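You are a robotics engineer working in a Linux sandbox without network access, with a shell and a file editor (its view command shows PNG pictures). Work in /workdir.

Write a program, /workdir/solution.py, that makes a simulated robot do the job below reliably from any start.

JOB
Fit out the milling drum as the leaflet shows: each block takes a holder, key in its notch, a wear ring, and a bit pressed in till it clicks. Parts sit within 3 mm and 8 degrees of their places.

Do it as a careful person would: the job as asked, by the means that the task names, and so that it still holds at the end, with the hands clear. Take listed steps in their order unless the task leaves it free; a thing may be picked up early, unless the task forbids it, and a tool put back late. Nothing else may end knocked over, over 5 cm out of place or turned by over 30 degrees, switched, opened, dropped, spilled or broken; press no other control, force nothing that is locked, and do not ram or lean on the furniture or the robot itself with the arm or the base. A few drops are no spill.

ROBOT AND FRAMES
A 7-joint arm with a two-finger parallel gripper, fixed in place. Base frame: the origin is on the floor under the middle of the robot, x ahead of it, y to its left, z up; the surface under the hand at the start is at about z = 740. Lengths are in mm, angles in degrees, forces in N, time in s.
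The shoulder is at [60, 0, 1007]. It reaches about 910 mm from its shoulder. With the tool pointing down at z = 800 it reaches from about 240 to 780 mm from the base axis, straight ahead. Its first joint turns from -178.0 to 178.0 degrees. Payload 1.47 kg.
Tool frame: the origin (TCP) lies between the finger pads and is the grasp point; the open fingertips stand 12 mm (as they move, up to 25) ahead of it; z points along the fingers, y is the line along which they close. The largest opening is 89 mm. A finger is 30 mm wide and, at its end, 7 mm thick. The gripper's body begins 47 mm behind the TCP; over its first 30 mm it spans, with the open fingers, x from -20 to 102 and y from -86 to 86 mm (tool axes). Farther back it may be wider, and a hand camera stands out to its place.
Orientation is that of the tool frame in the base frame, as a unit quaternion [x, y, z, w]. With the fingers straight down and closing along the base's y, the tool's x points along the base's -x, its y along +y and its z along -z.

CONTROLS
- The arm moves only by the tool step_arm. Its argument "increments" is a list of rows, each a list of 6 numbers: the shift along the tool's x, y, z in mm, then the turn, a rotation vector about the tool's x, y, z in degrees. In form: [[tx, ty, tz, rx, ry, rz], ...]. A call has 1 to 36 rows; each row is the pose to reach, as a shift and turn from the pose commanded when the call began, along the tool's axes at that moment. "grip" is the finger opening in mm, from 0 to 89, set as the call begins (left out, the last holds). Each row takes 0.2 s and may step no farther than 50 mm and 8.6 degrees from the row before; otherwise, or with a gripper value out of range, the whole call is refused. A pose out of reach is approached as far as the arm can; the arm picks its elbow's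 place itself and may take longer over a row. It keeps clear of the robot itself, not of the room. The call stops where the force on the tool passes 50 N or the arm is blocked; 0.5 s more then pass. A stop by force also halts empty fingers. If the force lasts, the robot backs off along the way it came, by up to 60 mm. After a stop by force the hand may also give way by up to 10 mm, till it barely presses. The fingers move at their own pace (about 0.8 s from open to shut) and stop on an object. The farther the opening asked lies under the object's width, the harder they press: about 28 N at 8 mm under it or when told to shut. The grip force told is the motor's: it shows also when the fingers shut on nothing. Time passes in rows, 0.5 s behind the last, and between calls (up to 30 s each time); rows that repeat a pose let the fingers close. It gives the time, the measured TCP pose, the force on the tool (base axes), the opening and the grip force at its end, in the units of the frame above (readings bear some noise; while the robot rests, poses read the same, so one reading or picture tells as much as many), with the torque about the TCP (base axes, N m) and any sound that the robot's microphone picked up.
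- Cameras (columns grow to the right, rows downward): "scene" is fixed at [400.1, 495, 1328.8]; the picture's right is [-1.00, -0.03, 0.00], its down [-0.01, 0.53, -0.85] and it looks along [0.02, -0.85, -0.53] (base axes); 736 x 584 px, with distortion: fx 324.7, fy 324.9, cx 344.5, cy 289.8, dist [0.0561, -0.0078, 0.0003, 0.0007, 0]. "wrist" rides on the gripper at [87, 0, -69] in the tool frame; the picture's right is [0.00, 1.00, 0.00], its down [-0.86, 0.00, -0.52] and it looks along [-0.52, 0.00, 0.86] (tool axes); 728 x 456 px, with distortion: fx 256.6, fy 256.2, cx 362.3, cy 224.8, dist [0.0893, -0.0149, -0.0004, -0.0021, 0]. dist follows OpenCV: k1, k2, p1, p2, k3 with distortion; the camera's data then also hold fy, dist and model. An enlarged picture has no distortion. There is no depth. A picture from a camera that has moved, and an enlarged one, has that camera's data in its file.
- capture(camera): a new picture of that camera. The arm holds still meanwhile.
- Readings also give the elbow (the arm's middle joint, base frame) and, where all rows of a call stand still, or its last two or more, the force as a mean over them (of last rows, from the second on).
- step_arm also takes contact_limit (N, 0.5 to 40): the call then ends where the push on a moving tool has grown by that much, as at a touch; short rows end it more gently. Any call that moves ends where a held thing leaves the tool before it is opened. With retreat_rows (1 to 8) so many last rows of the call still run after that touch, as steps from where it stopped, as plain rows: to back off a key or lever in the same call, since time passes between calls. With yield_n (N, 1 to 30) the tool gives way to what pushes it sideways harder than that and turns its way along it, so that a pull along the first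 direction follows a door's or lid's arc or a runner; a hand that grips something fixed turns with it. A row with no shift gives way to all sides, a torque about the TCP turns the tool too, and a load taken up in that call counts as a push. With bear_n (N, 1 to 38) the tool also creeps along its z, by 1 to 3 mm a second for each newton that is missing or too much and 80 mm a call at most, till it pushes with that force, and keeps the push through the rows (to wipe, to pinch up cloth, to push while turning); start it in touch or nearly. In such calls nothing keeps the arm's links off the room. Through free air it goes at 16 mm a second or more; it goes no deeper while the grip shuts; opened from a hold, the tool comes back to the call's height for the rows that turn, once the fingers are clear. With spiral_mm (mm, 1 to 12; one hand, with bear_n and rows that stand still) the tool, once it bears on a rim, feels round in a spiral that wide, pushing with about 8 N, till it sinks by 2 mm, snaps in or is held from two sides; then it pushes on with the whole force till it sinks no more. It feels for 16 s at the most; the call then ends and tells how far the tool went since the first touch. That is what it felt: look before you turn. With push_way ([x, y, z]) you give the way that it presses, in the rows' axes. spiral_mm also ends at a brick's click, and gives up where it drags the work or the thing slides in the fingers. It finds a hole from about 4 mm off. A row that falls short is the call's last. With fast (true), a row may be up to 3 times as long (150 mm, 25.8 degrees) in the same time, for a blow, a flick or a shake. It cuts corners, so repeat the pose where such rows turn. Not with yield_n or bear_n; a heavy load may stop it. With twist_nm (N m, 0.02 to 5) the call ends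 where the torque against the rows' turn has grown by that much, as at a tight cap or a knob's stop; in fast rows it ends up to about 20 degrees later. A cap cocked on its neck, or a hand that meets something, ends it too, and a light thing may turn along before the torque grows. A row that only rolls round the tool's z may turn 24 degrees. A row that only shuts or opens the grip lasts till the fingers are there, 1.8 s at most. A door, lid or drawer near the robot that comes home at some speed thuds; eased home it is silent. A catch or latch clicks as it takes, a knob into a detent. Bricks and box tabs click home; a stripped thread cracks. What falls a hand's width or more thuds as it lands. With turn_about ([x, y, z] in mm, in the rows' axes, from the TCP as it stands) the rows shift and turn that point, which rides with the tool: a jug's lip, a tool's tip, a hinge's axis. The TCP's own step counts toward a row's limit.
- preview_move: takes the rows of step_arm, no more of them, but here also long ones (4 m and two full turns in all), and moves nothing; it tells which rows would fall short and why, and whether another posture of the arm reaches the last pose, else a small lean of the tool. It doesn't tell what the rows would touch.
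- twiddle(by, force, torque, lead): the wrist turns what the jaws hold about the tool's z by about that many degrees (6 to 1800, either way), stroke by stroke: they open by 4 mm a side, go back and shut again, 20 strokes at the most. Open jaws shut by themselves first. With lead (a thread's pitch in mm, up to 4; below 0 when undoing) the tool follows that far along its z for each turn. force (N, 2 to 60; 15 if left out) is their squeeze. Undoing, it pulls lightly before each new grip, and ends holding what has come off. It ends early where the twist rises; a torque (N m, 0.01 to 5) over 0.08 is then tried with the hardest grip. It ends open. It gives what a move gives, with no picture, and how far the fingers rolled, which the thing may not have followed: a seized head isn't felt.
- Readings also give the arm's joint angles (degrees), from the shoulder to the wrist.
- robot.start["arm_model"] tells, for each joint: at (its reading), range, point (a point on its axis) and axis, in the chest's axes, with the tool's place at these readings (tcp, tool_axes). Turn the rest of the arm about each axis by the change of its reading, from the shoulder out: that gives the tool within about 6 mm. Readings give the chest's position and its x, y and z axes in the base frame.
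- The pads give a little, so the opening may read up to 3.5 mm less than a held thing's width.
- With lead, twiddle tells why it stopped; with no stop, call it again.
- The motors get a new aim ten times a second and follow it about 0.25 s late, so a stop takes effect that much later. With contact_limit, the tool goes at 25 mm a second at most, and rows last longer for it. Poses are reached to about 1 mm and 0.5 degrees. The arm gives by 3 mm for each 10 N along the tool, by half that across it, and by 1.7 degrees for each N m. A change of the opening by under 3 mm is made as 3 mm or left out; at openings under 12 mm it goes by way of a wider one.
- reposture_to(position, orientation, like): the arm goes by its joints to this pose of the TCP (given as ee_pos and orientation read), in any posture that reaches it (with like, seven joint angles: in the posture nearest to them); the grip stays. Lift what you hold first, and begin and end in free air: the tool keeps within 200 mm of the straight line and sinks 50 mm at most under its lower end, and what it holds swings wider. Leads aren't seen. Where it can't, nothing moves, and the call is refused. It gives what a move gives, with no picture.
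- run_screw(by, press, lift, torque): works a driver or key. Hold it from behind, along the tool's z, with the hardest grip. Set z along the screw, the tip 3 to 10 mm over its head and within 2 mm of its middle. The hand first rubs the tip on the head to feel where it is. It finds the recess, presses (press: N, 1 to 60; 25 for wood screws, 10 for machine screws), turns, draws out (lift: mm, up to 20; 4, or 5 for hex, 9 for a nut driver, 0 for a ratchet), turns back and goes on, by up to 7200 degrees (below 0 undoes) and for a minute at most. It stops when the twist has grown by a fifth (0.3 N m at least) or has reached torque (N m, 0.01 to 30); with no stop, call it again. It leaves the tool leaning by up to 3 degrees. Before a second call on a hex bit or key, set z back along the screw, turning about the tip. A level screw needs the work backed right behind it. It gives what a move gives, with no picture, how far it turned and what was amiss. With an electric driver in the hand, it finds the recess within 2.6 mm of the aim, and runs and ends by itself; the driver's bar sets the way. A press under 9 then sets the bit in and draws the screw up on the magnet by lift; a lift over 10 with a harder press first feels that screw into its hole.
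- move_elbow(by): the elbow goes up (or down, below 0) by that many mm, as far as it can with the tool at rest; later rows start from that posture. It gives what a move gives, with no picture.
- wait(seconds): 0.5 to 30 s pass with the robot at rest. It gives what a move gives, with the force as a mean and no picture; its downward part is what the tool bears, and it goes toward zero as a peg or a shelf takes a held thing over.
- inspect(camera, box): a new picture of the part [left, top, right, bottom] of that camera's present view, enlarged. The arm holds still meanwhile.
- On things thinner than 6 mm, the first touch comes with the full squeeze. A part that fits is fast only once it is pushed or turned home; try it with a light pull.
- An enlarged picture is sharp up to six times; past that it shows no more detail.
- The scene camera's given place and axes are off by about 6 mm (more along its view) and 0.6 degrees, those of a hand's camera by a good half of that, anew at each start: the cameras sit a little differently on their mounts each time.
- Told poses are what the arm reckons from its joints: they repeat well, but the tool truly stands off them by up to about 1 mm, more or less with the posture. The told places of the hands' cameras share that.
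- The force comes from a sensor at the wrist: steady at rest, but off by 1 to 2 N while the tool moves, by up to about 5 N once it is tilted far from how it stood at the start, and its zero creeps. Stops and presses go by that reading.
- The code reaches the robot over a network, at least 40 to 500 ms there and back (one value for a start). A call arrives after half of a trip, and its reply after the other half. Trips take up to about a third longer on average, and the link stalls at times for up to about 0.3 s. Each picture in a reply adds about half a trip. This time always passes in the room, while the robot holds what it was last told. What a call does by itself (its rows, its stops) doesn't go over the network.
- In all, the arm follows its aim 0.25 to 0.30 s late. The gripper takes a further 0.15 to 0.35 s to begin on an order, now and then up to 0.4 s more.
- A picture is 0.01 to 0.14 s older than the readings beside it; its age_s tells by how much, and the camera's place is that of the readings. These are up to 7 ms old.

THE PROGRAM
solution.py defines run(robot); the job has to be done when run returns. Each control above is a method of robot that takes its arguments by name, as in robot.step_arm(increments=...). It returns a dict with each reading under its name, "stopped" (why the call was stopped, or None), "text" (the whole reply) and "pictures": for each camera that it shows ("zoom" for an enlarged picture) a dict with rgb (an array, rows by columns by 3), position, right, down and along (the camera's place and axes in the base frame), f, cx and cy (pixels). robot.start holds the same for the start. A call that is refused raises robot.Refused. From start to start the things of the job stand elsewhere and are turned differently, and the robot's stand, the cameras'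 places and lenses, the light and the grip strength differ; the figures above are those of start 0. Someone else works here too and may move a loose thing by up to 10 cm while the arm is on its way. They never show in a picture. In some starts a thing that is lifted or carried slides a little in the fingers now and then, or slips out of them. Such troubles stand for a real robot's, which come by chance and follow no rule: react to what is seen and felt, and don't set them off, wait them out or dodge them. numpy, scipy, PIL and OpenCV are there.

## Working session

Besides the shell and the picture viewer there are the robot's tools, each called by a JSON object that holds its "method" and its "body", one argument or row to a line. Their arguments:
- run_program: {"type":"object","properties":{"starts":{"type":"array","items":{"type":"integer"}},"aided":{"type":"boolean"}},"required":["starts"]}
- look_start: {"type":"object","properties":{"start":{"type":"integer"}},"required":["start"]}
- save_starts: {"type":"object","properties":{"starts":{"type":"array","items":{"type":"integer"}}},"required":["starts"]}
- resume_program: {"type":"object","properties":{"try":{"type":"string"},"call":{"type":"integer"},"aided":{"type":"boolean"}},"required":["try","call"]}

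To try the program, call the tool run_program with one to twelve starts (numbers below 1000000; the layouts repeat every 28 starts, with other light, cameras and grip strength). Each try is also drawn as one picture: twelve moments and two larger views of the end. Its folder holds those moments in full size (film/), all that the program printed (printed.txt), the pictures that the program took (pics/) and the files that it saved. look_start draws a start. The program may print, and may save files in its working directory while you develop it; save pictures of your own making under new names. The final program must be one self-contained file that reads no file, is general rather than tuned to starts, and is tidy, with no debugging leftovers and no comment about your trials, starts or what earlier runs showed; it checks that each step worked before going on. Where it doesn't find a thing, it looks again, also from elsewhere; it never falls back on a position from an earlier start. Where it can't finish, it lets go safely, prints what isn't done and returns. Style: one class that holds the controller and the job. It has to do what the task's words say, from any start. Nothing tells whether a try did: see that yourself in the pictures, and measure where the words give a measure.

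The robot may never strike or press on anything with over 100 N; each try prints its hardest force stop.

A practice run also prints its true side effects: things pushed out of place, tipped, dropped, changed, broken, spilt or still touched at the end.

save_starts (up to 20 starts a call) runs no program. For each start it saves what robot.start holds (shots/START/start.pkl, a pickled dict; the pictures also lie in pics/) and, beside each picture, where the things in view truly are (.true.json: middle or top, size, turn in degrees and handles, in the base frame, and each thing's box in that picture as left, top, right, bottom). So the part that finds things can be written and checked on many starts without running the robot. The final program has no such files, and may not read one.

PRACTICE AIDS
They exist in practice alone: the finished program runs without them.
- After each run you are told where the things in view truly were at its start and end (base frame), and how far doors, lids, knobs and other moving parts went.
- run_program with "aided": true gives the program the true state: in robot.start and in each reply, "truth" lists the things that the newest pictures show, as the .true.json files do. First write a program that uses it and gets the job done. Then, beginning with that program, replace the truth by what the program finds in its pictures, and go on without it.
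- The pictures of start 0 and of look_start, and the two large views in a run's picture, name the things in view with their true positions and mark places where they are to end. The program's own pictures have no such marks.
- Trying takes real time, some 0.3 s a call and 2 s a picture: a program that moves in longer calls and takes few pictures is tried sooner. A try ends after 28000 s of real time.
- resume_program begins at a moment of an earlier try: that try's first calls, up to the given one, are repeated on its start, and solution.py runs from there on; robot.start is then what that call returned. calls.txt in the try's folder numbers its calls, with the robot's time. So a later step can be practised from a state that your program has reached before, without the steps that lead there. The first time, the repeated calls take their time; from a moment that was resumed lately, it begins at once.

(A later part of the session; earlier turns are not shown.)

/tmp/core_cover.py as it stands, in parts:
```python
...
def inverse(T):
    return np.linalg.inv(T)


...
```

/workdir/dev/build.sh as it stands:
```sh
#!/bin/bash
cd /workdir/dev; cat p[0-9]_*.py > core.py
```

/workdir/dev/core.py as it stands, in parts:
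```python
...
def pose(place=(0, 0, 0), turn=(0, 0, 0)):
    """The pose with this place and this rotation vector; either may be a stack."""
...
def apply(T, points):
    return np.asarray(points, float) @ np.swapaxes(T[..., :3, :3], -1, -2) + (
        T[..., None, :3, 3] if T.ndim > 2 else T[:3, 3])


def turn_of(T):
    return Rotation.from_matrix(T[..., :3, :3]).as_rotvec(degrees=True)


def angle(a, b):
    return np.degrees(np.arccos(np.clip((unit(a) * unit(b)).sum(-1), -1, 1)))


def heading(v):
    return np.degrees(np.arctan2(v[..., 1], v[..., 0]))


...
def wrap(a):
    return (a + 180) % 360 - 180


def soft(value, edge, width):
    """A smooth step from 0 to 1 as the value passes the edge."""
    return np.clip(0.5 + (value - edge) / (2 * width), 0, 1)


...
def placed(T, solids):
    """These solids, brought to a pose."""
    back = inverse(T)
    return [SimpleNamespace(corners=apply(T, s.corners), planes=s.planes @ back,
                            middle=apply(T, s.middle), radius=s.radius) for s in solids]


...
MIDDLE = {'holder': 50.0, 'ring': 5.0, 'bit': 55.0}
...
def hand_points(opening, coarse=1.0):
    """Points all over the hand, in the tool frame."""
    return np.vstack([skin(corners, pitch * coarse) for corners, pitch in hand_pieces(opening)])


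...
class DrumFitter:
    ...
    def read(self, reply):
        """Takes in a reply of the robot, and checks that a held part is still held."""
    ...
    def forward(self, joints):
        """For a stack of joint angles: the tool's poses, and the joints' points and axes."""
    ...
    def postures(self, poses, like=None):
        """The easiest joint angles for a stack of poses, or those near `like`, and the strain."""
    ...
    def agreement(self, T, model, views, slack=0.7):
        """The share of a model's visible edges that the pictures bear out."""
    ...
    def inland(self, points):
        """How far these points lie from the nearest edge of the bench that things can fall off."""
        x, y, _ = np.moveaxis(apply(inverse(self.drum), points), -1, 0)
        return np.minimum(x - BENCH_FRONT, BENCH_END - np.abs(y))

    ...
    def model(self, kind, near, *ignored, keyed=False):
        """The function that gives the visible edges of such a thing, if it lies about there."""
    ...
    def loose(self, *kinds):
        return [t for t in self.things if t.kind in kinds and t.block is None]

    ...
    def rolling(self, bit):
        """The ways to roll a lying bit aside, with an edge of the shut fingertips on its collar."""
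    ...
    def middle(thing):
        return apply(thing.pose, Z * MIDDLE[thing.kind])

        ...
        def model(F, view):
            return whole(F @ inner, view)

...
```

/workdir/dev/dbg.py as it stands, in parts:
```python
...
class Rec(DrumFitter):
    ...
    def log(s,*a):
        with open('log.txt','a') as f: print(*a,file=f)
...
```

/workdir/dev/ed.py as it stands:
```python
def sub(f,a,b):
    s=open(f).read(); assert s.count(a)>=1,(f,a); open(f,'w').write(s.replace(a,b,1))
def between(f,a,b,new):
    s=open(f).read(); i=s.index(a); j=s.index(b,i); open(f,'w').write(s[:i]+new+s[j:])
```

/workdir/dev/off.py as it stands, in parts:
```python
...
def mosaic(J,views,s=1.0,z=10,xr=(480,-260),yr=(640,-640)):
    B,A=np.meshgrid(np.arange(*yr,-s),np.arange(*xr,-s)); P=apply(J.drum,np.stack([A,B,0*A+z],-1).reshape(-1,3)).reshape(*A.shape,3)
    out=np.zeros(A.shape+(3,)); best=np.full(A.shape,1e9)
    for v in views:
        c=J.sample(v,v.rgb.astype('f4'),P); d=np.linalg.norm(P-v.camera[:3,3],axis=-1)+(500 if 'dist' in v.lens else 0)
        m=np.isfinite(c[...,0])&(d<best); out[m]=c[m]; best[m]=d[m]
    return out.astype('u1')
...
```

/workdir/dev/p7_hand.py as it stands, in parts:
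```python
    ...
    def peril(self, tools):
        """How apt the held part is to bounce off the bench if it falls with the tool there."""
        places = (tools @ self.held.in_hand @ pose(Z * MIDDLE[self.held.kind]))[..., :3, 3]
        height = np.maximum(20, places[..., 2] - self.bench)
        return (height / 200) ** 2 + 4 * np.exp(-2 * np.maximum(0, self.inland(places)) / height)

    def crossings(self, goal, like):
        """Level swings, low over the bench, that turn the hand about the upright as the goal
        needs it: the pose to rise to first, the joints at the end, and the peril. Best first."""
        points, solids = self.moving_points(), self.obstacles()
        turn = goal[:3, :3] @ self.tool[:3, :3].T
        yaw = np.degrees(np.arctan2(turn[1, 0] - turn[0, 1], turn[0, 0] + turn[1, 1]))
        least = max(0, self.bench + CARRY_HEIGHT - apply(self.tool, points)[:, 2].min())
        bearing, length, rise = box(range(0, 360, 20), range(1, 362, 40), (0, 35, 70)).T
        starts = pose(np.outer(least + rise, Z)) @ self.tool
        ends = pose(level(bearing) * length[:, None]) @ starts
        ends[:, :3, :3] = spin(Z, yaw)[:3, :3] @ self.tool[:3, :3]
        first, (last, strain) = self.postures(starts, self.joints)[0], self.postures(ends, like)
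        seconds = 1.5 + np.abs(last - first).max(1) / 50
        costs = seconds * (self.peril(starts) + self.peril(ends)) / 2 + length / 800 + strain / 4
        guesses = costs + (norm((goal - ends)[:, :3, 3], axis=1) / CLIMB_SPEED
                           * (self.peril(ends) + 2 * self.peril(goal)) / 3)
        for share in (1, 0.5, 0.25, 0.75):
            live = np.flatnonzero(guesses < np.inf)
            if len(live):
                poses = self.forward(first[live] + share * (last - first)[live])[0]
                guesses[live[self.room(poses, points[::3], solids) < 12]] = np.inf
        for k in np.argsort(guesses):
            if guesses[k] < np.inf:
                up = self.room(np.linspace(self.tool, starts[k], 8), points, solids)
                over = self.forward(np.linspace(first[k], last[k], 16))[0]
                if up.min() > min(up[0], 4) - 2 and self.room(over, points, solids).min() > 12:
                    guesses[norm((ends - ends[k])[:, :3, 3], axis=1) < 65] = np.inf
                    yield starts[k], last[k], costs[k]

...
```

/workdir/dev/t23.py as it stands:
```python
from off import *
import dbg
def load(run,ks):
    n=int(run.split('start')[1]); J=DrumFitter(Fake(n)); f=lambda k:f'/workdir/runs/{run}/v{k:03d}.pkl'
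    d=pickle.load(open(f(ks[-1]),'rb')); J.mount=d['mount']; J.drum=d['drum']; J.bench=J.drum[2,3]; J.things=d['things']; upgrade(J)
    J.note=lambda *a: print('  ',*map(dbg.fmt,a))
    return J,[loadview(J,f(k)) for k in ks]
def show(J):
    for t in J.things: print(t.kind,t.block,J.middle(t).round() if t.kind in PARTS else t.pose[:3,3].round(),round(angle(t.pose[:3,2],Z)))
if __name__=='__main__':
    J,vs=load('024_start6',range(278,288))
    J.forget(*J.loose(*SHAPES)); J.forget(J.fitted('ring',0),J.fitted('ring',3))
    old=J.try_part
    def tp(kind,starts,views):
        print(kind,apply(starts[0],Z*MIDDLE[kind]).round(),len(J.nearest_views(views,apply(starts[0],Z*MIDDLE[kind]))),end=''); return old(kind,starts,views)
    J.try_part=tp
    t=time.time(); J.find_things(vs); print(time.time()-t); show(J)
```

View /workdir/view/a.png

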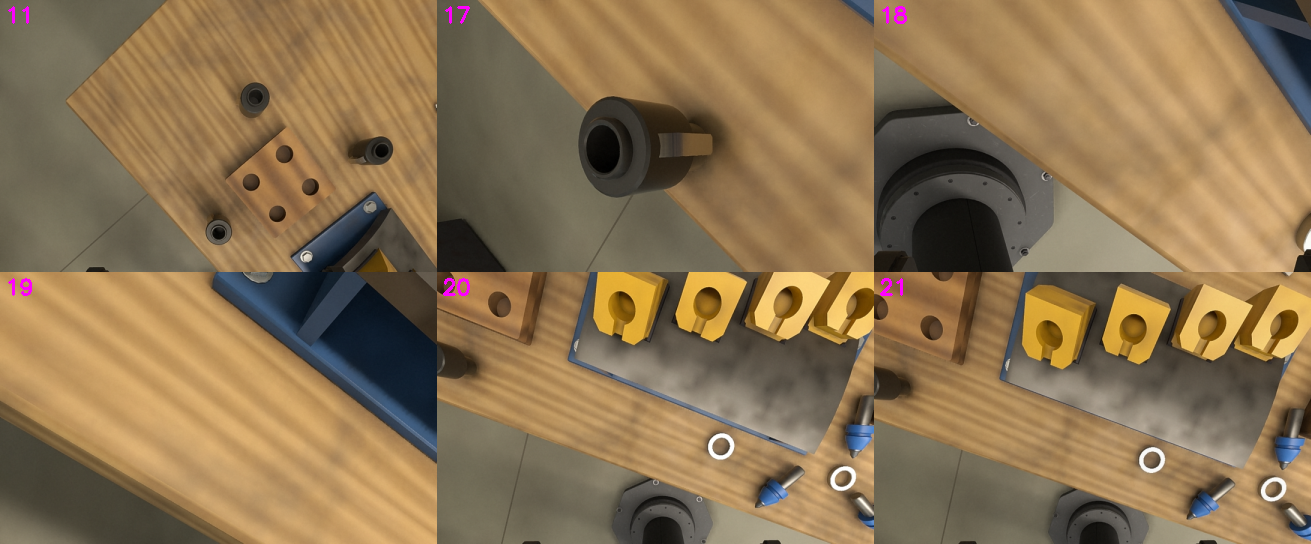

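```bash
cd /workdir/dev; cat > t83.py <<'E'
"""every 'isn't where it was': how the part lay before and after, thuds, and the modelled clearance of the moves before"""
from t23 import *
import re,os
for D in sorted(glob.glob('/workdir/runs/0[34][0-9]_start*')):
    run=D.split('/')[-1]
    if int(run[:3]) not in (35,36,37,39,40,43,45) or not os.path.exists(D+'/log.txt'): continue
    L=open(D+'/log.txt').read().split('\n'); seen=0
    for i,l in enumerate(L):
        m=re.match(r"\[(\d+) v(\d+)\] !!! the (\w+) isn't where",l)
        if not m: continue
        call,k,kind=int(m[1]),int(m[2]),m[3]
        f=next((re.match(r"\[(\d+) v(\d+)\] found",x) for x in L[i:] if '] found' in x),None)
        try:
            a=pickle.load(open(f'{D}/v{k:03d}.pkl','rb')); b=pickle.load(open(f'{D}/v{int(f[2])+1:03d}.pkl','rb'))
        except Exception: continue
        mid=lambda t:apply(inverse(a['drum'])@t.pose,Z*MIDDLE[t.kind])
        A=[t for t in a['things'] if t.kind==kind and t.block is None]; B=[t for t in b['things'] if t.kind==kind and t.block is None]
        gone=[t for t in A if all(norm(mid(t)-mid(u))>6 for u in B)]; new=[t for t in B if all(norm(mid(t)-mid(u))>6 for u in A)]
        if len(gone)!=1 or gone[0].mark<0.55: continue
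        g=gone[0]; thud=[x.split(']')[0][1:] for x in L[max(0,i-12):i] if 'thud' in x]
        s=f"{run} c{call} v{k} {kind} {mid(g).round()} tilt {angle(g.pose[:3,2],Z):.0f}"
        for n in new[:1]: s+=f" -> d {(mid(n)-mid(g)).round()} tilt {angle(n.pose[:3,2],Z):.0f} turn {wrap(heading(n.pose[:3,2])-heading(g.pose[:3,2])):.0f}"
        print(s,thud)
E
python3 t83.py
```

```text
035_start68 c69 v26 holder [-156.  388.   50.] tilt 1 -> d [  70. -121.  -28.] tilt 90 turn 130 []
035_start74 c208 v49 holder [ -50. -550.   41.] tilt 90 -> d [ -9.  59. -19.] tilt 90 turn 1 []
035_start74 c323 v69 holder [ -50. -550.   26.] tilt 90 -> d [  26. -108.   -3.] tilt 90 turn 1 []
035_start75 c121 v35 holder [ 96. 292.  51.] tilt 0 -> d [ 18. -37. -29.] tilt 91 turn -39 []
035_start76 c127 v36 holder [-140.  117.   51.] tilt 0 -> d [-58. -73. -28.] tilt 90 turn -18 []
035_start76 c382 v91 bit [ -56. -410.   19.] tilt 89 -> d [ 50. -13.  -0.] tilt 89 turn -9 ['352']
035_start79 c71 v26 holder [-183.  136.   51.] tilt 1 -> d [ 20.  81. -29.] tilt 90 turn -61 []
035_start80 c1330 v322 bit [-110. -290.   29.] tilt 90 []
035_start81 c434 v92 bit [ 128. -231.   20.] tilt 89 -> d [-18.  -9.  -0.] tilt 89 turn -3 []
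035_start81 c469 v101 bit [ 130. -233.   20.] tilt 89 -> d [-21.   9.  -0.] tilt 90 turn -4 []
036_start80 c77 v26 holder [ 22. 226.  50.] tilt 1 -> d [ 78.  10. -27.] tilt 91 turn 42 []
036_start83 c571 v186 ring [-26.  38. 172.] tilt 29 -> d [ 190.  304. -167.] tilt 0 turn 58 []
036_start85 c321 v73 ring [-162. -270.    5.] tilt 1 -> d [  2. -78.  -0.] tilt 0 turn -46 []
036_start86 c457 v97 bit [ -37. -265.   19.] tilt 90 -> d [35. -3. -0.] tilt 89 turn -35 []
037_start102 c186 v47 holder [ -50. -550.   22.] tilt 90 -> d [-10.  11.  -0.] tilt 91 turn -0 []
037_start103 c56 v21 holder [125. 154.  50.] tilt 0 -> d [ 63. -52. -28.] tilt 90 turn 114 []
037_start95 c362 v76 ring [-182. -187.    7.] tilt 1 -> d [ 44. -53.   2.] tilt 0 turn 15 []
037_start96 c353 v84 ring [-208.   41.    5.] tilt 0 -> d [ 115. -416.   -0.] tilt 0 turn 174 []
039_start105 c82 v27 holder [-207.  123.   51.] tilt 0 []
039_start109 c384 v93 bit [ 177. -364.   21.] tilt 89 -> d [ -9. -89.  -1.] tilt 90 turn 16 []
039_start109 c562 v133 bit [ 138. -230.   20.] tilt 89 -> d [-23.   0.  -0.] tilt 90 turn -7 []
039_start110 c82 v26 holder [-159.  342.   51.] tilt 1 -> d [-15. -76. -28.] tilt 90 turn 168 []
039_start110 c244 v63 holder [ 97. 396.  23.] tilt 90 -> d [-21.  11.  -0.] tilt 91 turn -2 []
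039_start110 c665 v183 ring [-207. -301.   13.] tilt 11 []
039_start113 c53 v21 holder [118. 130.  50.] tilt 0 -> d [ 30.  43. -27.] tilt 91 turn -112 []
039_start99 c316 v75 bit [199. -33.  19.] tilt 89 -> d [-48.  27.  -0.] tilt 89 turn -7 []
040_start106 c280 v68 ring [-162. -303.    5.] tilt 1 -> d [ 37. -35.  -0.] tilt 0 turn -146 []
040_start109 c445 v93 bit [ 182. -216.   19.] tilt 89 -> d [-12. -23.  -0.] tilt 89 turn -4 []
040_start110 c267 v65 ring [ -75. -315.    6.] tilt 0 -> d [-41.  57.  -0.] tilt 1 turn -49 []
040_start117 c159 v42 holder [-36. 449.  50.] tilt 0 -> d [ 45. -17. -28.] tilt 90 turn -95 []
040_start117 c205 v54 holder [-91. 440.  22.] tilt 90 -> d [56.  6.  0.] tilt 91 turn -23 []
040_start117 c247 v66 holder [-130.  478.   22.] tilt 90 -> d [ 88. -25.   0.] tilt 91 turn -7 []
040_start117 c293 v78 holder [-133.  494.   23.] tilt 90 -> d [ 69. -27.   0.] tilt 91 turn -13 []
040_start117 c333 v90 holder [-96. 492.  22.] tilt 90 -> d [15. -0.  0.] tilt 90 turn -30 []
040_start118 c243 v58 ring [-171. -302.    6.] tilt 1 -> d [-13. -69.  -1.] tilt 1 turn -36 []
040_start120 c414 v89 bit [140. -33.  20.] tilt 89 -> d [33.  4.  0.] tilt 89 turn 0 []
040_start121 c413 v87 bit [-173. -179.   20.] tilt 90 -> d [-18.  83.   0.] tilt 89 turn -43 []
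040_start122 c75 v26 holder [-157.  265.   51.] tilt 1 -> d [ 18.  79. -29.] tilt 90 turn 43 []
043_start130 c325 v75 ring [-158.  -89.    6.] tilt 1 -> d [16. 64.  0.] tilt 1 turn -113 []
043_start132 c438 v121 holder [ 67. 148.  27.] tilt 102 []
043_start133 c238 v58 ring [-162. -374.    5.] tilt 1 -> d [ 14. -94.   1.] tilt 0 turn -48 []
043_start134 c72 v26 holder [-39. 228.  51.] tilt 0 -> d [ 69.  57. -28.] tilt 90 turn -39 []
045_start138 c46 v19 holder [-110.  219.   52.] tilt 1 -> d [-62. -39. -29.] tilt 90 turn -179 []
045_start146 c256 v61 ring [-109. -439.    5.] tilt 1 -> d [-48.  13.   0.] tilt 0 turn -28 []
045_start148 c103 v33 holder [-148.  277.   51.] tilt 0 -> d [-13.  56. -28.] tilt 90 turn -73 []
045_start148 c464 v102 bit [140. -33.  20.] tilt 89 -> d [29.  3. -0.] tilt 89 turn 0 []
045_start149 c45 v19 holder [-194.  162.   51.] tilt 1 -> d [  -6. -148.  171.] tilt 162 turn -113 ['40', '41']
045_start149 c244 v71 holder [-248. -205.  193.] tilt 177 -> d [ 1. 94.  1.] tilt 179 turn 10 []
045_start149 c277 v82 holder [-247. -110.  194.] tilt 179 -> d [  0. -93.  -1.] tilt 175 turn -12 []
045_start149 c309 v93 holder [-247. -204.  193.] tilt 175 -> d [-1. 93.  1.] tilt 179 turn 15 []
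045_start149 c342 v104 holder [-248. -110.  193.] tilt 179 -> d [ -0. -94.   2.] tilt 179 turn -28 []
045_start149 c375 v115 holder [-248. -204.  195.] tilt 179 -> d [ 0. 94. -2.] tilt 179 turn 28 []
045_start149 c411 v126 holder [-248. -110.  194.] tilt 179 -> d [  0. -93.  -0.] tilt 177 turn -13 []
045_start149 c442 v137 holder [-247. -204.  194.] tilt 177 -> d [-1. 95. -0.] tilt 179 turn 9 []
045_start151 c49 v19 holder [130. 157.  51.] tilt 1 -> d [ 24. -71. -28.] tilt 90 turn 163 []
045_start154 c405 v94 bit [ -91. -369.   21.] tilt 90 -> d [-53.  65.  -1.] tilt 89 turn 1 []
045_start155 c68 v26 holder [ 75. 251.  51.] tilt 0 -> d [ 44. -22. -29.] tilt 90 turn -177 []
```

```bash
cd /workdir/dev; cat > t84.py <<'E'
"""toppled holders: in which close view were they still standing, and how near did the hand come"""
from t23 import *
import re
E=[('035_start68',26),('035_start75',35),('035_start76',36),('035_start79',26),('036_start80',26),('037_start103',21),('039_start105',27),('039_start110',26),('039_start113',21),('040_start117',42),('040_start122',26),('043_start134',26),('045_start138',19),('045_start148',33),('045_start149',19),('045_start151',19),('045_start155',26),('036_start85',73),('037_start95',76),('040_start106',68),('040_start118',58),('043_start130',75),('045_start146',61)]
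for run,k in E:
    D='/workdir/runs/'+run; L=open(D+'/log.txt').read(); kind=re.search(rf"v{k}\] !!! the (\w+)",L)[1]
    f=int(re.search(r"v(\d+)\] found",L[L.index(f'v{k}] !!!'):])[1])
    J,vs=load(run,range(k-4,k+1)); J.note=lambda *a:None
    b=pickle.load(open(f'{D}/v{f+1:03d}.pkl','rb'))
    A=J.loose(kind); B=[t for t in b['things'] if t.kind==kind and t.block is None]
    g=[t for t in A if all(norm(J.middle(t)-J.middle(u))>6 for u in B)][0]; n=[t for t in B if all(norm(J.middle(t)-J.middle(u))>6 for u in A)]
    own=placed(g.pose,SHAPES[kind]); out=[]; last=None
    for v in vs:
        T=v.d['tool']; q=J.postures(T[None])[0][0]; pts=hand_points(v.d['opening'],2)
        mark=J.agreement(g.pose,J.model(kind,J.middle(g),g),[v],1.5)
        c=gap(apply(J.forward(np.linspace(last,q,30))[0],pts),own,300).min() if last is not None else 0
        out.append(f'{mark:.1f}/d{norm(T[:3,3]-J.middle(g)):.0f}/c{c:.0f}'); last=q
    s=''
    if n and kind=='holder':
        d=(n[0].pose-g.pose)[:3,3]; s=f'foot moved {norm(d[:2]):.0f}, falls at {abs(wrap(heading(d)-heading(n[0].pose[:3,2]))):.0f} to that'
    print(run,kind,' '.join(out),s)
E
python3 t84.py
```

```text
035_start68 holder 0.0/d562/c0 0.0/d562/c300 0.8/d139/c83 0.1/d103/c30 0.1/d140/c50 foot moved 171, falls at 134 to that
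035_start75 holder 0.7/d103/c0 0.8/d104/c5 0.7/d138/c40 0.7/d139/c58 0.1/d74/c-2 foot moved 87, falls at 165 to that
035_start76 holder 0.8/d139/c0 0.8/d140/c66 0.8/d140/c70 0.8/d140/c24 0.2/d74/c-2 foot moved 138, falls at 159 to that
035_start79 holder 0.0/d367/c0 0.0/d368/c251 0.8/d139/c83 0.1/d103/c29 0.1/d103/c43 foot moved 130, falls at 163 to that
036_start80 holder 0.0/d374/c0 0.0/d375/c248 0.2/d102/c51 0.2/d103/c4 0.1/d279/c40 foot moved 127, falls at 179 to that
037_start103 holder 0.8/d102/c0 0.8/d104/c10 0.8/d278/c50 0.8/d103/c66 0.1/d74/c29 foot moved 130, falls at 169 to that
039_start105 holder 0.0/d373/c0 0.8/d139/c80 0.8/d140/c66 0.8/d140/c70 0.1/d103/c47 
039_start110 holder 0.0/d521/c0 0.0/d523/c300 0.1/d102/c52 0.2/d103/c13 0.1/d139/c49 foot moved 126, falls at 168 to that
039_start113 holder 0.7/d106/c0 0.7/d140/c44 0.7/d278/c91 0.7/d169/c113 0.1/d75/c29 foot moved 102, falls at 178 to that
040_start117 holder 0.7/d138/c0 0.8/d138/c77 0.8/d201/c85 0.7/d140/c83 0.3/d84/c29 foot moved 97, falls at 170 to that
040_start122 holder 0.0/d455/c0 0.0/d456/c300 0.8/d139/c84 0.0/d103/c31 0.1/d138/c46 foot moved 128, falls at 167 to that
043_start134 holder 0.0/d383/c0 0.0/d385/c263 0.2/d103/c50 0.1/d139/c26 0.1/d249/c55 foot moved 133, falls at 158 to that
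045_start138 holder 0.0/d551/c0 0.0/d653/c300 0.7/d139/c90 0.1/d102/c39 0.2/d140/c59 foot moved 123, falls at 171 to that
045_start148 holder 0.0/d380/c0 0.0/d381/c263 0.8/d140/c85 0.0/d103/c30 0.1/d140/c51 foot moved 106, falls at 171 to that
045_start149 holder 0.0/d582/c0 0.0/d692/c300 0.8/d140/c92 0.1/d103/c39 0.1/d139/c61 foot moved 137, falls at 44 to that
045_start151 holder 0.7/d510/c0 0.0/d677/c300 0.1/d102/c60 0.2/d103/c10 0.1/d278/c67 foot moved 126, falls at 177 to that
045_start155 holder 0.0/d398/c0 0.0/d400/c300 0.8/d104/c57 0.4/d139/c32 0.1/d279/c81 foot moved 93, falls at 160 to that
036_start85 ring 0.8/d102/c0 0.8/d139/c47 0.8/d78/c47 0.0/d103/c51 0.0/d140/c49 
037_start95 ring 0.8/d139/c0 0.8/d139/c58 0.8/d80/c37 0.0/d140/c50 0.0/d139/c59 
040_start106 ring 0.0/d275/c0 0.0/d416/c147 0.0/d426/c251 0.1/d140/c62 0.1/d103/c49 
040_start118 ring 0.8/d138/c0 0.8/d137/c54 0.9/d75/c40 0.0/d140/c51 0.0/d139/c55 
043_start130 ring 0.6/d139/c0 0.8/d140/c58 0.8/d76/c31 0.1/d140/c51 0.1/d139/c56 
045_start146 ring 0.0/d460/c0 0.0/d470/c300 0.8/d103/c37 0.8/d104/c27 0.0/d75/c50 
```

```bash
cd /workdir/dev; grep -n "plan fit ring\|!!!\|heard\|carry \|STOP\|try ring" ../runs/045_start150/log.txt | sed -n 8,50p | cut -c1-170
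```

```text
28:[61 v21] !!! the holder slipped out of the fingers [  20. -227.  165.]
42:[97 v30] carry [[-62.0, 264.0, 145.0], [-62.0, 264.0, 145.0], [122.0, 108.0
59:[127 v37] carry [[70.0, 380.0, 102.0], [70.0, 380.0, 132.0], [125.0, 64.0, 1
76:[160 v44] carry [[-67.0, 465.0, 100.0], [-67.0, 465.0, 128.0], [-26.0, 227.0
93:[195 v51] carry [[18.0, -338.0, 108.0], [18.0, -338.0, 108.0], [142.0, -235.
115:[237 v59] plan fit ring at [ 495. -141.  740.] tilt 0 cost 0.5 pitch 0 w44 goal [643. -20. 888.] 1.0
120:[243 v60] carry [[-84.0, -241.0, 56.0], [-84.0, -241.0, 83.0], [37.0, -241.0
129:[260 v64] plan fit ring at [ 475. -210.  740.] tilt 1 cost 0.5 pitch 0 w44 goal [605.  60. 900.] 0.9
134:[266 v65] carry [[-86.0, -309.0, 56.0], [-86.0, -309.0, 84.0], [-79.0, -269.
135:[268] STOP the held thing left the tool; the commanded pose is now the measured one
136:[269 v65] !!! the ring slipped out of the fingers [ -78. -270.   84.]
137:[278 v69] try ring 0.91 [ 513. -171.  745.]
142:[287 v71] plan fit ring at [ 513. -171.  740.] tilt 1 cost 0.5 pitch 0 w44 goal [605.  60. 900.] 0.9
147:[293 v72] carry [[-78.0, -271.0, 56.0], [-78.0, -271.0, 84.0], [-40.0, -286.
156:[310 v76] plan fit ring at [ 487. -296.  740.] tilt 1 cost 0.7 pitch 0 w44 goal [565. 140. 907.] 0.9
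161:[319 v77] carry [[-74.0, -395.0, 56.0], [-74.0, -395.0, 84.0], [-46.0, -237.
170:[339 v81] plan fit ring at [722. -51. 740.] tilt 0 cost 5.3 pitch 8 w44 goal [525. 220. 911.] 0.8
175:[348 v82] carry [[140.0, -154.0, 57.0], [140.0, -154.0, 156.0], [98.0, 84.0,
176:[350] STOP the held thing left the tool; the commanded pose is now the measured one
177:[351 v82] !!! the ring slipped out of the fingers [101.  79. 157.]
199:[424 v112] !!! had to look for a ring [  73. -379.  384.]
207:[448 v124] !!! had to look for a ring [  36. -458.  382.]
215:[468 v134] !!! had to look for a ring [  50. -397.  389.]
223:[492 v146] !!! had to look for a ring [  10. -477.  386.]
231:[512 v156] !!! had to look for a ring [  72. -380.  384.]
239:[536 v168] !!! had to look for a ring [  37. -459.  382.]
247:[556 v178] !!! had to look for a ring [  49. -397.  389.]
255:[580 v190] !!! had to look for a ring [  10. -476.  386.]
272:[612 v197] carry [[-118.0, -419.0, 59.0], [-118.0, -419.0, 87.0], [5.0, -316.
287:[635] heard snap
299:[649 v202] carry [[-132.0, -255.0, 66.0], [-132.0, -255.0, 94.0], [189.0, -25
314:[673] heard snap
325:[692] STOP stopped in row 5: the held thing left the tool; the commanded pose is now the measured one
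326:[692 v207] !!! the bit slipped out of the fingers [-137.  -18.   94.]
348:[757 v228] carry [[-124.0, -192.0, 109.0], [-124.0, -192.0, 144.0], [-95.0, -
366:[784] heard snap
```

View /workdir/runs/045_start150/film.png

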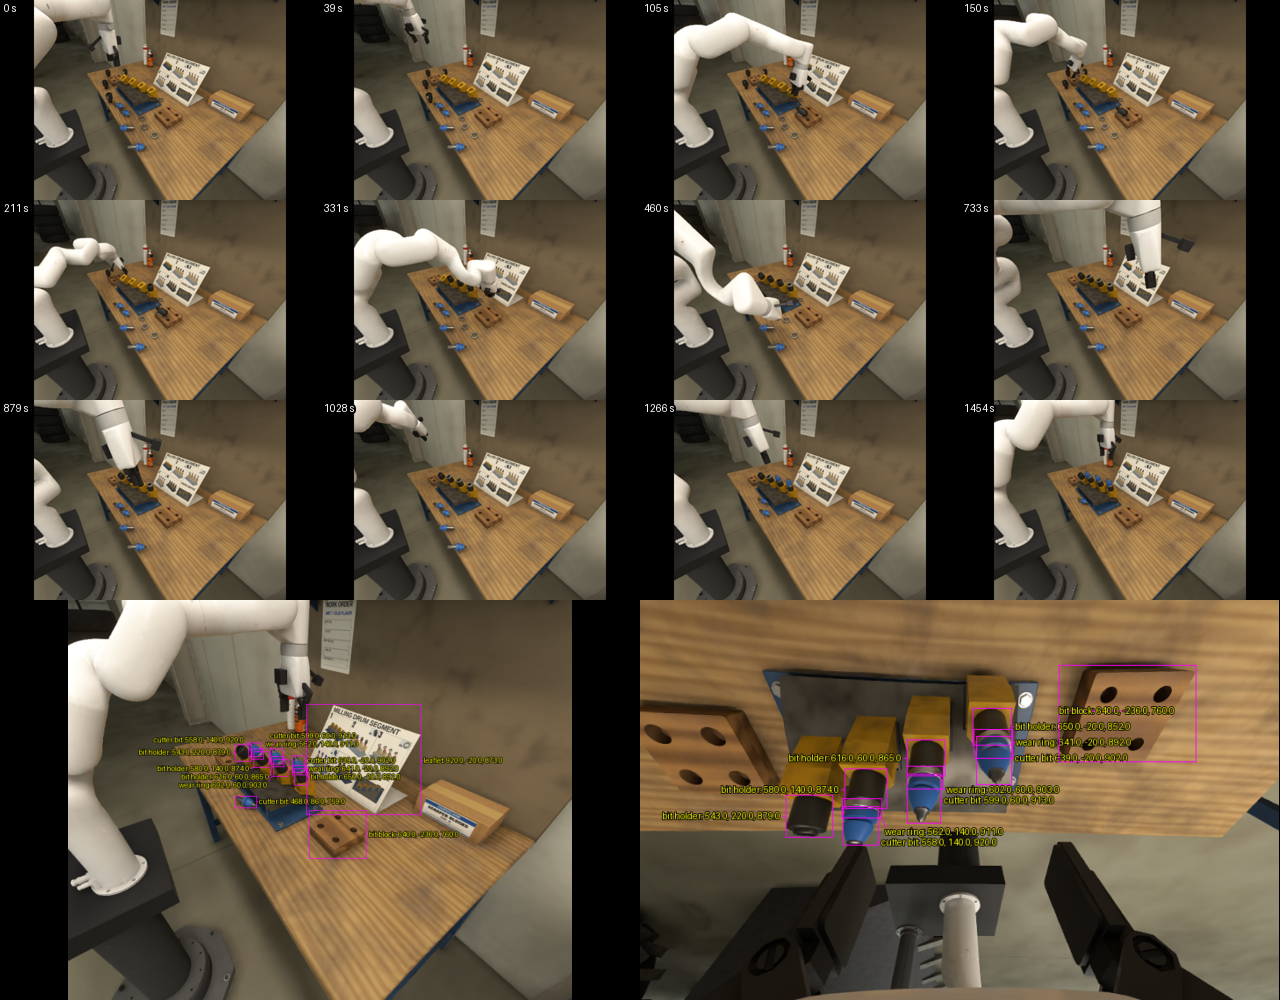

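```bash
cd /workdir/dev; cat > t85.py <<'E'
from t23 import *
import os
run='045_start150'
ks=[k for k in range(83,192) if os.path.exists(f'/workdir/runs/{run}/v{k:03d}.pkl')]
print(ks[0],ks[-1],len(ks))
J,vs=load(run,ks)
for t in J.things:
    if t.kind in('leaflet',*STANDS): print(t.kind,apply(inverse(J.drum),t.pose[:3,3]).round(),turn_of(inverse(J.drum)@t.pose).round())
a=mosaic(J,vs[:14],1.3,0,(700,-260),(760,-760))
cv2.imwrite('/workdir/view/a.png',a[...,::-1])
E
python3 t85.py
```

```text
83 191 109
leaflet [ 234. -123.    0.] [-0. -0.  1.]
holder stand [-29. 335.  -0.] [-0. -0. -0.]
bit stand [  48. -335.    0.] [-0. -0. -0.]
```

View /workdir/view/a.png

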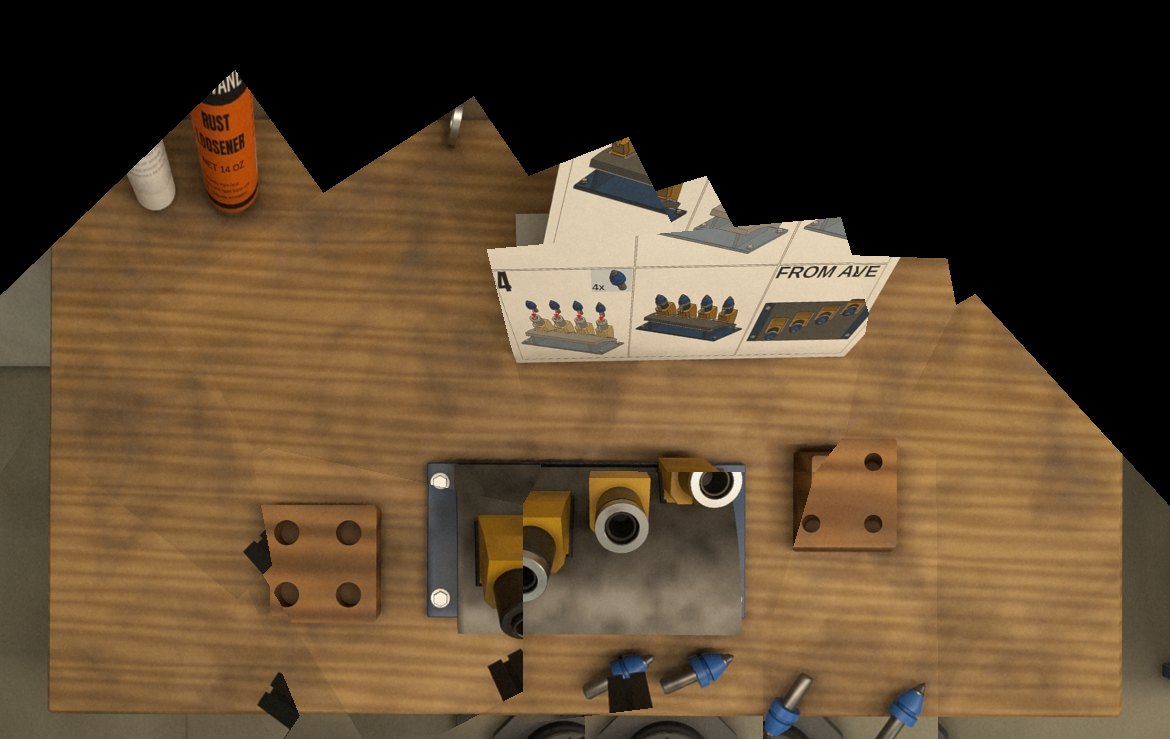

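```bash
cd /workdir/dev; cat > t86.py <<'E'
"""slips: from where, and how far the part went"""
from t23 import *
import re,os
rows=[]
for D in sorted(glob.glob('/workdir/runs/0[34][0-9]_start*')):
    run=D.split('/')[-1]
    if int(run[:3]) not in (39,40,43,45,46,47,48) or not os.path.exists(D+'/log.txt'): continue
    L=open(D+'/log.txt').read().split('\n')
    for i,l in enumerate(L):
        m=re.match(r"\[(\d+) v(\d+)\] !!! the (\w+) slipped out of the fingers \[(.*)\]",l)
        if not m: continue
        call,k,kind=int(m[1]),int(m[2]),m[3]; at=np.array(m[4].split(),float)
        f=next((re.match(r"\[(\d+) v(\d+)\] (plan|!!!)",x) for x in L[i+1:] if '] plan' in x or '!!!' in x),None)
        try: a=pickle.load(open(f'{D}/v{k+1:03d}.pkl','rb')); b=pickle.load(open(f'{D}/v{int(f[2]):03d}.pkl','rb'))
        except Exception: continue
        mid=lambda t:apply(inverse(a['drum'])@t.pose,Z*MIDDLE[t.kind])
        A=[t for t in a['things'] if t.kind==kind]; B=[t for t in b['things'] if t.kind==kind]
        new=[t for t in B if all(norm(mid(t)-mid(u))>12 for u in A)]
        over=abs(at[0])<110 and abs(at[1])<190
        rows.append((kind,at[2],f"{run:14} {kind:6} at {at} {'drum' if over else '    '} "+(f"-> {mid(new[0]).round()} dist {norm((mid(new[0])-at)[:2]):.0f} tilt {angle(new[0].pose[:3,2],Z):.0f}" if new else 'LOST')))
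for r in sorted(rows): print(r[2])
E
python3 t86.py
```

```text
039_start106   bit    at [ -99. -425.   59.]      -> [ -99. -438.   19.] dist 13 tilt 90
040_start110   bit    at [-118. -303.   64.]      -> [-125. -301.   19.] dist 7 tilt 89
043_start128   bit    at [ -36. -309.   87.]      -> [ -31. -297.   20.] dist 13 tilt 89
040_start117   bit    at [  11. -402.   89.]      -> [  -6. -427.   19.] dist 30 tilt 89
039_start113   bit    at [   2. -335.   90.]      -> [   7. -388.   20.] dist 53 tilt 88
039_start104   bit    at [ -41. -359.   93.]      -> [ -37. -409.   19.] dist 50 tilt 89
045_start150   bit    at [-137.  -18.   94.]      -> [-120.  -19.   20.] dist 17 tilt 89
045_start153   bit    at [  16. -227.   96.]      -> [  17. -252.   19.] dist 25 tilt 89
040_start122   bit    at [-125.  -14.  110.]      -> [-115.   -7.   21.] dist 12 tilt 77
043_start128   bit    at [-148.  -58.  157.]      -> [-138.  -49.   20.] dist 13 tilt 89
045_start153   bit    at [  -8. -225.  166.]      -> [ -24. -237.   20.] dist 21 tilt 89
040_start119   bit    at [ 146. -113.  174.]      -> [ 169. -124.   19.] dist 26 tilt 89
039_start109   bit    at [ -18. -302.  218.]      LOST
040_start117   bit    at [ -45. -435.  297.]      -> [ -63. -444.   20.] dist 20 tilt 89
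043_start127   holder at [-81. 256.  68.]      -> [-67. 250.  23.] dist 15 tilt 92
043_start123   holder at [-88. 310.  70.]      -> [-99. 309.  23.] dist 11 tilt 90
043_start123   holder at [-98. 337.  72.]      -> [-86. 329.  23.] dist 15 tilt 90
043_start132   holder at [117. 198.  92.]      -> [176. 179.  23.] dist 62 tilt 90
043_start132   holder at [146. 211.  97.]      -> [119. 188.  23.] dist 35 tilt 90
045_start154   holder at [100. 152. 128.] drum -> [185. -11.  22.] dist 184 tilt 90
039_start109   holder at [-82. 227. 143.]      -> [-114.  197.   51.] dist 44 tilt 0
043_start132   holder at [ 52. 213. 149.]      -> [126. 269.  23.] dist 93 tilt 90
045_start150   holder at [  20. -227.  165.]      -> [  15. -314.   62.] dist 87 tilt 87
039_start110   holder at [  7. 292. 199.]      -> [ 74. 363.  23.] dist 98 tilt 91
043_start132   holder at [-38.  49. 208.] drum LOST
039_start113   holder at [ 20. 187. 264.] drum -> [200. 196.  22.] dist 180 tilt 90
045_start154   ring   at [  73. -454.   56.]      -> [  70. -456.    5.] dist 3 tilt 0
039_start104   ring   at [ -82. -311.   57.]      -> [ -87. -311.    5.] dist 5 tilt 0
040_start122   ring   at [ 139. -154.   58.]      -> [ 131. -151.    5.] dist 9 tilt 0
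045_start146   ring   at [  -1. -264.   83.]      -> [   4. -290.   46.] dist 27 tilt 0
040_start110   ring   at [ -73. -304.   84.]      -> [ -75. -314.    5.] dist 10 tilt 0
040_start113   ring   at [ -52. -330.   84.]      -> [ -56. -335.    5.] dist 7 tilt 0
045_start150   ring   at [ -78. -270.   84.]      -> [ -79. -271.    5.] dist 1 tilt 0
040_start119   ring   at [ -43. -355.   86.]      -> [ -52. -405.    5.] dist 51 tilt 0
043_start127   ring   at [  91. -443.  123.]      -> [  90. -437.    5.] dist 6 tilt 0
045_start150   ring   at [101.  79. 157.] drum LOST
039_start113   ring   at [-151.   31.  186.]      -> [-140.   19.    7.] dist 16 tilt 0
043_start123   ring   at [  40. -119.  194.] drum -> [ -90. -386.    6.] dist 297 tilt 1
045_start149   ring   at [-175.  -29.  242.]      -> [-182.  -41.    5.] dist 14 tilt 1
039_start110   ring   at [ 21. -81. 264.] drum LOST
```

```bash
cd /workdir/dev; cat t63.py; grep -n "def peril" -A8 p7_hand.py
```

```text
"""t63.py RUN..: offline carries; time that the held part spends high"""
from t23 import *
import re,os,pickle
def cases(run):
    f=f'/workdir/dev/cache/carry_{run}.pkl'
    if os.path.exists(f): return pickle.load(open(f,'rb'))
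    out=[]
    for l in open(f'/workdir/runs/{run}/log.txt'):
        if ' plan fit ' in l:
            v=int(re.search(r' v(\d+)\]',l)[1])
            if not os.path.exists(f'/workdir/runs/{run}/v{v+1:03d}.pkl'): continue
            J,_=load(run,[v+1]); kind=l.split()[4]
            at=np.array([float(x) for x in re.findall(r'-?\d+\.?\d*',l.split(' at ')[1])[:3]])
            thing=min(J.loose(kind),key=lambda t:np.linalg.norm(t.pose[:3,3]-at)); block=next(b for b in range(4) if not J.fitted(kind,b))
            plan=J.direct_plan(thing,block,J.picks(thing))
            if plan.cost<np.inf: out.append((J.things,J.drum,J.mount,plan,block))
    pickle.dump(out,open(f,'wb')); return out
class Sim(DrumFitter):
    def note(s,*a): s.notes.append(a)
    def put(s,T,dt):
        s.tool=T; s.track.append((dt,*apply(inverse(s.drum),apply(T@s.held.in_hand,Z*MIDDLE[s.held.kind])),s.room(T[None],s.pts,s.sol)[0]))
    def follow(s,poses,pace=45,**k):
        last=s.tool
        for T in poses:
            shift,turn=T[:3,3]-last[:3,3],turn_of(inverse(last)@T)
            n=int(max(np.linalg.norm(shift)/pace,np.linalg.norm(turn)/7.5))+1
            for t in np.arange(1,n+1)/n:
                P=pose(shift*t)@last@pose(turn=turn*t); q,c=s.postures(P[None],s.joints); s.joints=q[0]; s.put(P,0.2)
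                if c[0]==np.inf: s.notes.append(('UNREACH',))
            last=T
        s.put(s.tool,0.7)
    def swing(s,joints):
        count=int((np.abs(joints-s.joints)/[50,35,50,50,70,60,120]).max())+1; dt=np.abs(joints-s.joints).max()/50+0.3*count
        for T in s.forward(np.linspace(s.joints,joints,13)[1:])[0]: s.put(T,dt/12)
        s.joints=joints; s.put(s.tool,0.7*count)
if __name__=='__main__':
  tot=[]
  for run in sys.argv[2:]:
    for things,drum,mount,plan,block in cases(run):
        J=Sim(Fake(int(run.split('start')[1]))); J.things,J.drum,J.mount,J.bench=things,drum,mount,drum[2,3]; J.notes=[]; J.track=[]; thing=plan.thing
        J.tool=thing.pose@plan.grip; J.joints=J.postures(J.tool[None])[0][0]; J.opening=plan.width; thing.in_hand=inverse(plan.grip); J.held=thing
        J.pts,J.sol=J.moving_points(),J.obstacles()
        J.tool=pose(J.lift())@J.tool; J.joints=J.postures(J.tool[None],J.joints)[0][0]; p0=apply(inverse(drum),J.tool[:3,3]); T0=J.tool
        t0=time.time(); hover=J.held_at(plan.goal,TRAVEL[thing.kind]+16); then=J.held_at(plan.goal,overhang(thing.kind,plan.grip))
        try:
            if hasattr(J,'carry'): J.carry(hover,then)
            else: J.carry_low(plan.goal)
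            J.travel(hover,then=then)
        except Trouble as e: print('TROUBLE',e)
        k=np.array(J.track); hi=k[k[:,3]>135]; w=k[:,0]*(k[:,3]/200)**2*np.clip(2.5-(k[:,1]+220)/130,1,None)
        tot.append((k[:,0].sum(),hi[:,0].sum(),w.sum(),k[:,3].max()-k[-1,3],time.time()-t0))
        if sys.argv[1]=='v': print(thing.kind,block,p0.round(),'turn %.0f all %.1f high %.1f risk %.1f top %.0f end %.0f minx %.0f room %.0f cpu %.1f'%(np.linalg.norm(turn_of(inverse(T0)@hover)),*tot[-1][:3],k[:,3].max(),k[-1,3],hi[:,1].min() if len(hi) else 0,k[2:,4].min(),tot[-1][4]),[n[1] if n[0]=="carry" else n[0] for n in J.notes if n[0]!="climbed"])
  print(len(tot),'all, high, risk, overshoot, cpu:',np.mean(tot,0))
191:    def peril(self, tools):
192-        """How apt the held part is to bounce off the bench if it falls with the tool there."""
193-        places = (tools @ self.held.in_hand @ pose(Z * MIDDLE[self.held.kind]))[..., :3, 3]
194-        height = np.maximum(20, places[..., 2] - self.bench)
195-        return (height / 200) ** 2 + 4 * np.exp(-2 * np.maximum(0, self.inland(places)) / height)
196-
197-    def crossings(self, goal, like):
198-        """Level swings, low over the bench, that turn the hand about the upright as the goal
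199-        needs it: the pose to rise to first, the joints at the end, and the peril. Best first."""
```

```bash
cd /workdir/dev; python3 - <<'E'
from ed import *
sub('t63.py',"k[:,3].max()-k[-1,3],time.time()-t0))","k[:,3].max()-k[-1,3],time.time()-t0,*[k[:-1,0]@((abs(k[:-1,1])<99+m)&(abs(k[:-1,2])<170+m)&(k[:-1,3]>60)) for m in (0,25)],k[:-1,0]@((k[:-1,1]<-150)&(k[:-1,3]>120))))")
sub('t63.py',"overshoot, cpu:'","overshoot, cpu, shell, near shell, high at edge:'")
E
R="043_start123 043_start124 043_start125 043_start126 043_start127 043_start128 045_start150 045_start147"; time python3 t63.py q $R
```

```text
TROUBLE the arm didn't get where it was sent (no clear way)Traceback (most recent call last):
  File "/workdir/dev/t63.py", line 50, in <module>
    k=np.array(J.track); hi=k[k[:,3]>135]; w=k[:,0]*(k[:,3]/200)**2*np.clip(2.5-(k[:,1]+220)/130,1,None)
                              ~^^^^^
IndexError: too many indices for array: array is 1-dimensional, but 2 were indexed

real	1m36.270s
user	2m22.999s
sys	0m1.131s
```

```bash
cd /workdir/dev; python3 - <<'E'
from ed import *
sub('t63.py',"except Trouble as e: print('TROUBLE',e)","except Trouble as e: print('TROUBLE',e,run,thing.kind,block,p0.round()); continue")
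E
R="043_start123 043_start124 043_start125 043_start126 043_start127 043_start128 045_start150 045_start147"; time OMP_NUM_THREADS=1 python3 t63.py v $R > /tmp/before.txt; grep TROUBLE /tmp/before.txt; tail -1 /tmp/before.txt
```

```text
TROUBLE the arm didn't get where it was sent (no clear way) 043_start128 holder 2 [-116.  172.  100.]
103 all, high, risk, overshoot, cpu, shell, near shell, high at edge: [ 7.19  3.08  4.63 20.58  0.47  1.66  2.23  0.09]
real	1m13.019s
user	1m11.691s
sys	0m1.323s
```

```bash
cd /workdir/dev; cat > e2.py <<'E'
from ed import *
between('p7_hand.py','    def peril(self, tools):','    def crossings(','''    def peril(self, tools):
        """How apt the held part is to get lost if it falls with the tool there: it bounces the
        more the higher it falls from, and the drum's shell sends it rolling."""
        places = (tools @ self.held.in_hand @ pose(Z * MIDDLE[self.held.kind]))[..., :3, 3]
        height = np.maximum(20, places[..., 2] - self.bench)
        beside = (np.abs(apply(inverse(self.drum), places)[..., :2]) - (99, 170)).max(-1)
        return ((height / 200) ** 2 + 4 * np.exp(-2 * np.maximum(0, self.inland(places)) / height)
                + 3 * soft(beside, 15, -15))

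''')
sub('p7_hand.py','''        costs = seconds * (self.peril(starts) + self.peril(ends)) / 2 + length / 800 + strain / 4
''','''        peril = self.peril(np.linspace(starts, ends, 5)).mean(0)
        costs = seconds * peril + length / 800 + strain / 4
''')
E
python3 e2.py; ./build.sh; R="043_start123 043_start124 043_start125 043_start126 043_start127 043_start128 045_start150 045_start147"; OMP_NUM_THREADS=1 python3 t63.py v $R > /tmp/after.txt; grep TROUBLE /tmp/after.txt; tail -1 /tmp/after.txt; grep -c UNREACH /tmp/before.txt /tmp/after.txt; grep "^ring 3" /tmp/before.txt | cut -c1-200; echo;  grep "^ring 3" /tmp/after.txt | cut -c1-200
```

```text
TROUBLE the arm didn't get where it was sent (no clear way) 043_start128 holder 2 [-116.  172.  100.]
103 all, high, risk, overshoot, cpu, shell, near shell, high at edge: [ 7.21  3.17  4.8  17.88  0.47  1.26  1.71  0.14]
/tmp/before.txt:0
/tmp/after.txt:0
ring 3 [-121. -187.  105.] turn 45 all 5.5 high 3.1 risk 4.6 top 207 end 194 minx -80 room 13 cpu 0.4 [[[-121.0, -187.0, 105.0], [-121.0, -187.0, 140.0], [0.0, -187.0, 140.0]]]
ring 3 [ -77. -373.   60.] turn 68 all 6.2 high 3.1 risk 4.0 top 214 end 194 minx -80 room 18 cpu 0.5 [[[-77.0, -373.0, 60.0], [-77.0, -373.0, 88.0], [15.0, -296.0, 88.0]]]
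ring 3 [ 169. -403.   60.] turn 151 all 12.2 high 3.1 risk 6.6 top 208 end 194 minx -80 room 18 cpu 0.5 [[[169.0, -403.0, 60.0], [169.0, -403.0, 158.0], [-0.0, -231.0, 158.0]]]
ring 3 [  73. -454.   56.] turn 81 all 6.1 high 2.9 risk 3.8 top 235 end 194 minx -80 room 15 cpu 0.5 [[[73.0, -454.0, 56.0], [73.0, -454.0, 84.0], [167.0, -105.0, 84.0]]]
ring 3 [-136.   14.   60.] turn 152 all 6.6 high 6.0 risk 10.6 top 219 end 194 minx -177 room 14 cpu 1.2 []
ring 3 [   9. -506.   58.] turn 166 all 9.2 high 3.1 risk 4.6 top 234 end 194 minx -80 room 14 cpu 0.4 [[[9.0, -506.0, 58.0], [9.0, -506.0, 85.0], [83.0, -235.0, 85.0]]]
ring 3 [ 139. -154.   57.] turn 34 all 5.0 high 2.3 risk 3.8 top 221 end 194 minx -80 room 17 cpu 0.4 [[[139.0, -154.0, 57.0], [139.0, -154.0, 155.0], [98.0, 84.0, 155.0]]]
ring 3 [ 160. -435.   60.] turn 180 all 9.9 high 3.3 risk 5.0 top 202 end 194 minx -80 room 15 cpu 0.4 [[[160.0, -435.0, 60.0], [160.0, -435.0, 123.0], [-24.0, -279.0, 123.0]]]

ring 3 [-121. -187.  105.] turn 45 all 5.3 high 2.9 risk 5.2 top 194 end 194 minx -132 room 17 cpu 0.4 [[[-121.0, -187.0, 105.0], [-121.0, -187.0, 140.0], [-141.0, -151.0, 140.0]]]
ring 3 [ -77. -373.   60.] turn 68 all 5.9 high 2.9 risk 4.2 top 207 end 194 minx -80 room 17 cpu 0.4 [[[-77.0, -373.0, 60.0], [-77.0, -373.0, 123.0], [4.0, -234.0, 123.0]]]
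ring 3 [ 169. -403.   60.] turn 151 all 12.2 high 3.1 risk 6.6 top 208 end 194 minx -80 room 18 cpu 0.5 [[[169.0, -403.0, 60.0], [169.0, -403.0, 158.0], [-0.0, -231.0, 158.0]]]
ring 3 [  73. -454.   56.] turn 81 all 6.1 high 2.9 risk 3.8 top 235 end 194 minx -80 room 15 cpu 0.5 [[[73.0, -454.0, 56.0], [73.0, -454.0, 84.0], [167.0, -105.0, 84.0]]]
ring 3 [-136.   14.   60.] turn 152 all 6.6 high 6.0 risk 10.6 top 219 end 194 minx -177 room 14 cpu 1.2 []
ring 3 [   9. -506.   58.] turn 166 all 9.2 high 3.1 risk 4.6 top 234 end 194 minx -80 room 14 cpu 0.5 [[[9.0, -506.0, 58.0], [9.0, -506.0, 85.0], [83.0, -235.0, 85.0]]]
ring 3 [ 139. -154.   57.] turn 34 all 5.0 high 2.1 risk 3.7 top 214 end 194 minx -80 room 17 cpu 0.4 [[[139.0, -154.0, 57.0], [139.0, -154.0, 155.0], [77.0, 202.0, 155.0]]]
ring 3 [ 160. -435.   60.] turn 180 all 9.9 high 3.3 risk 5.0 top 202 end 194 minx -80 room 15 cpu 0.5 [[[160.0, -435.0, 60.0], [160.0, -435.0, 123.0], [-24.0, -279.0, 123.0]]]
```

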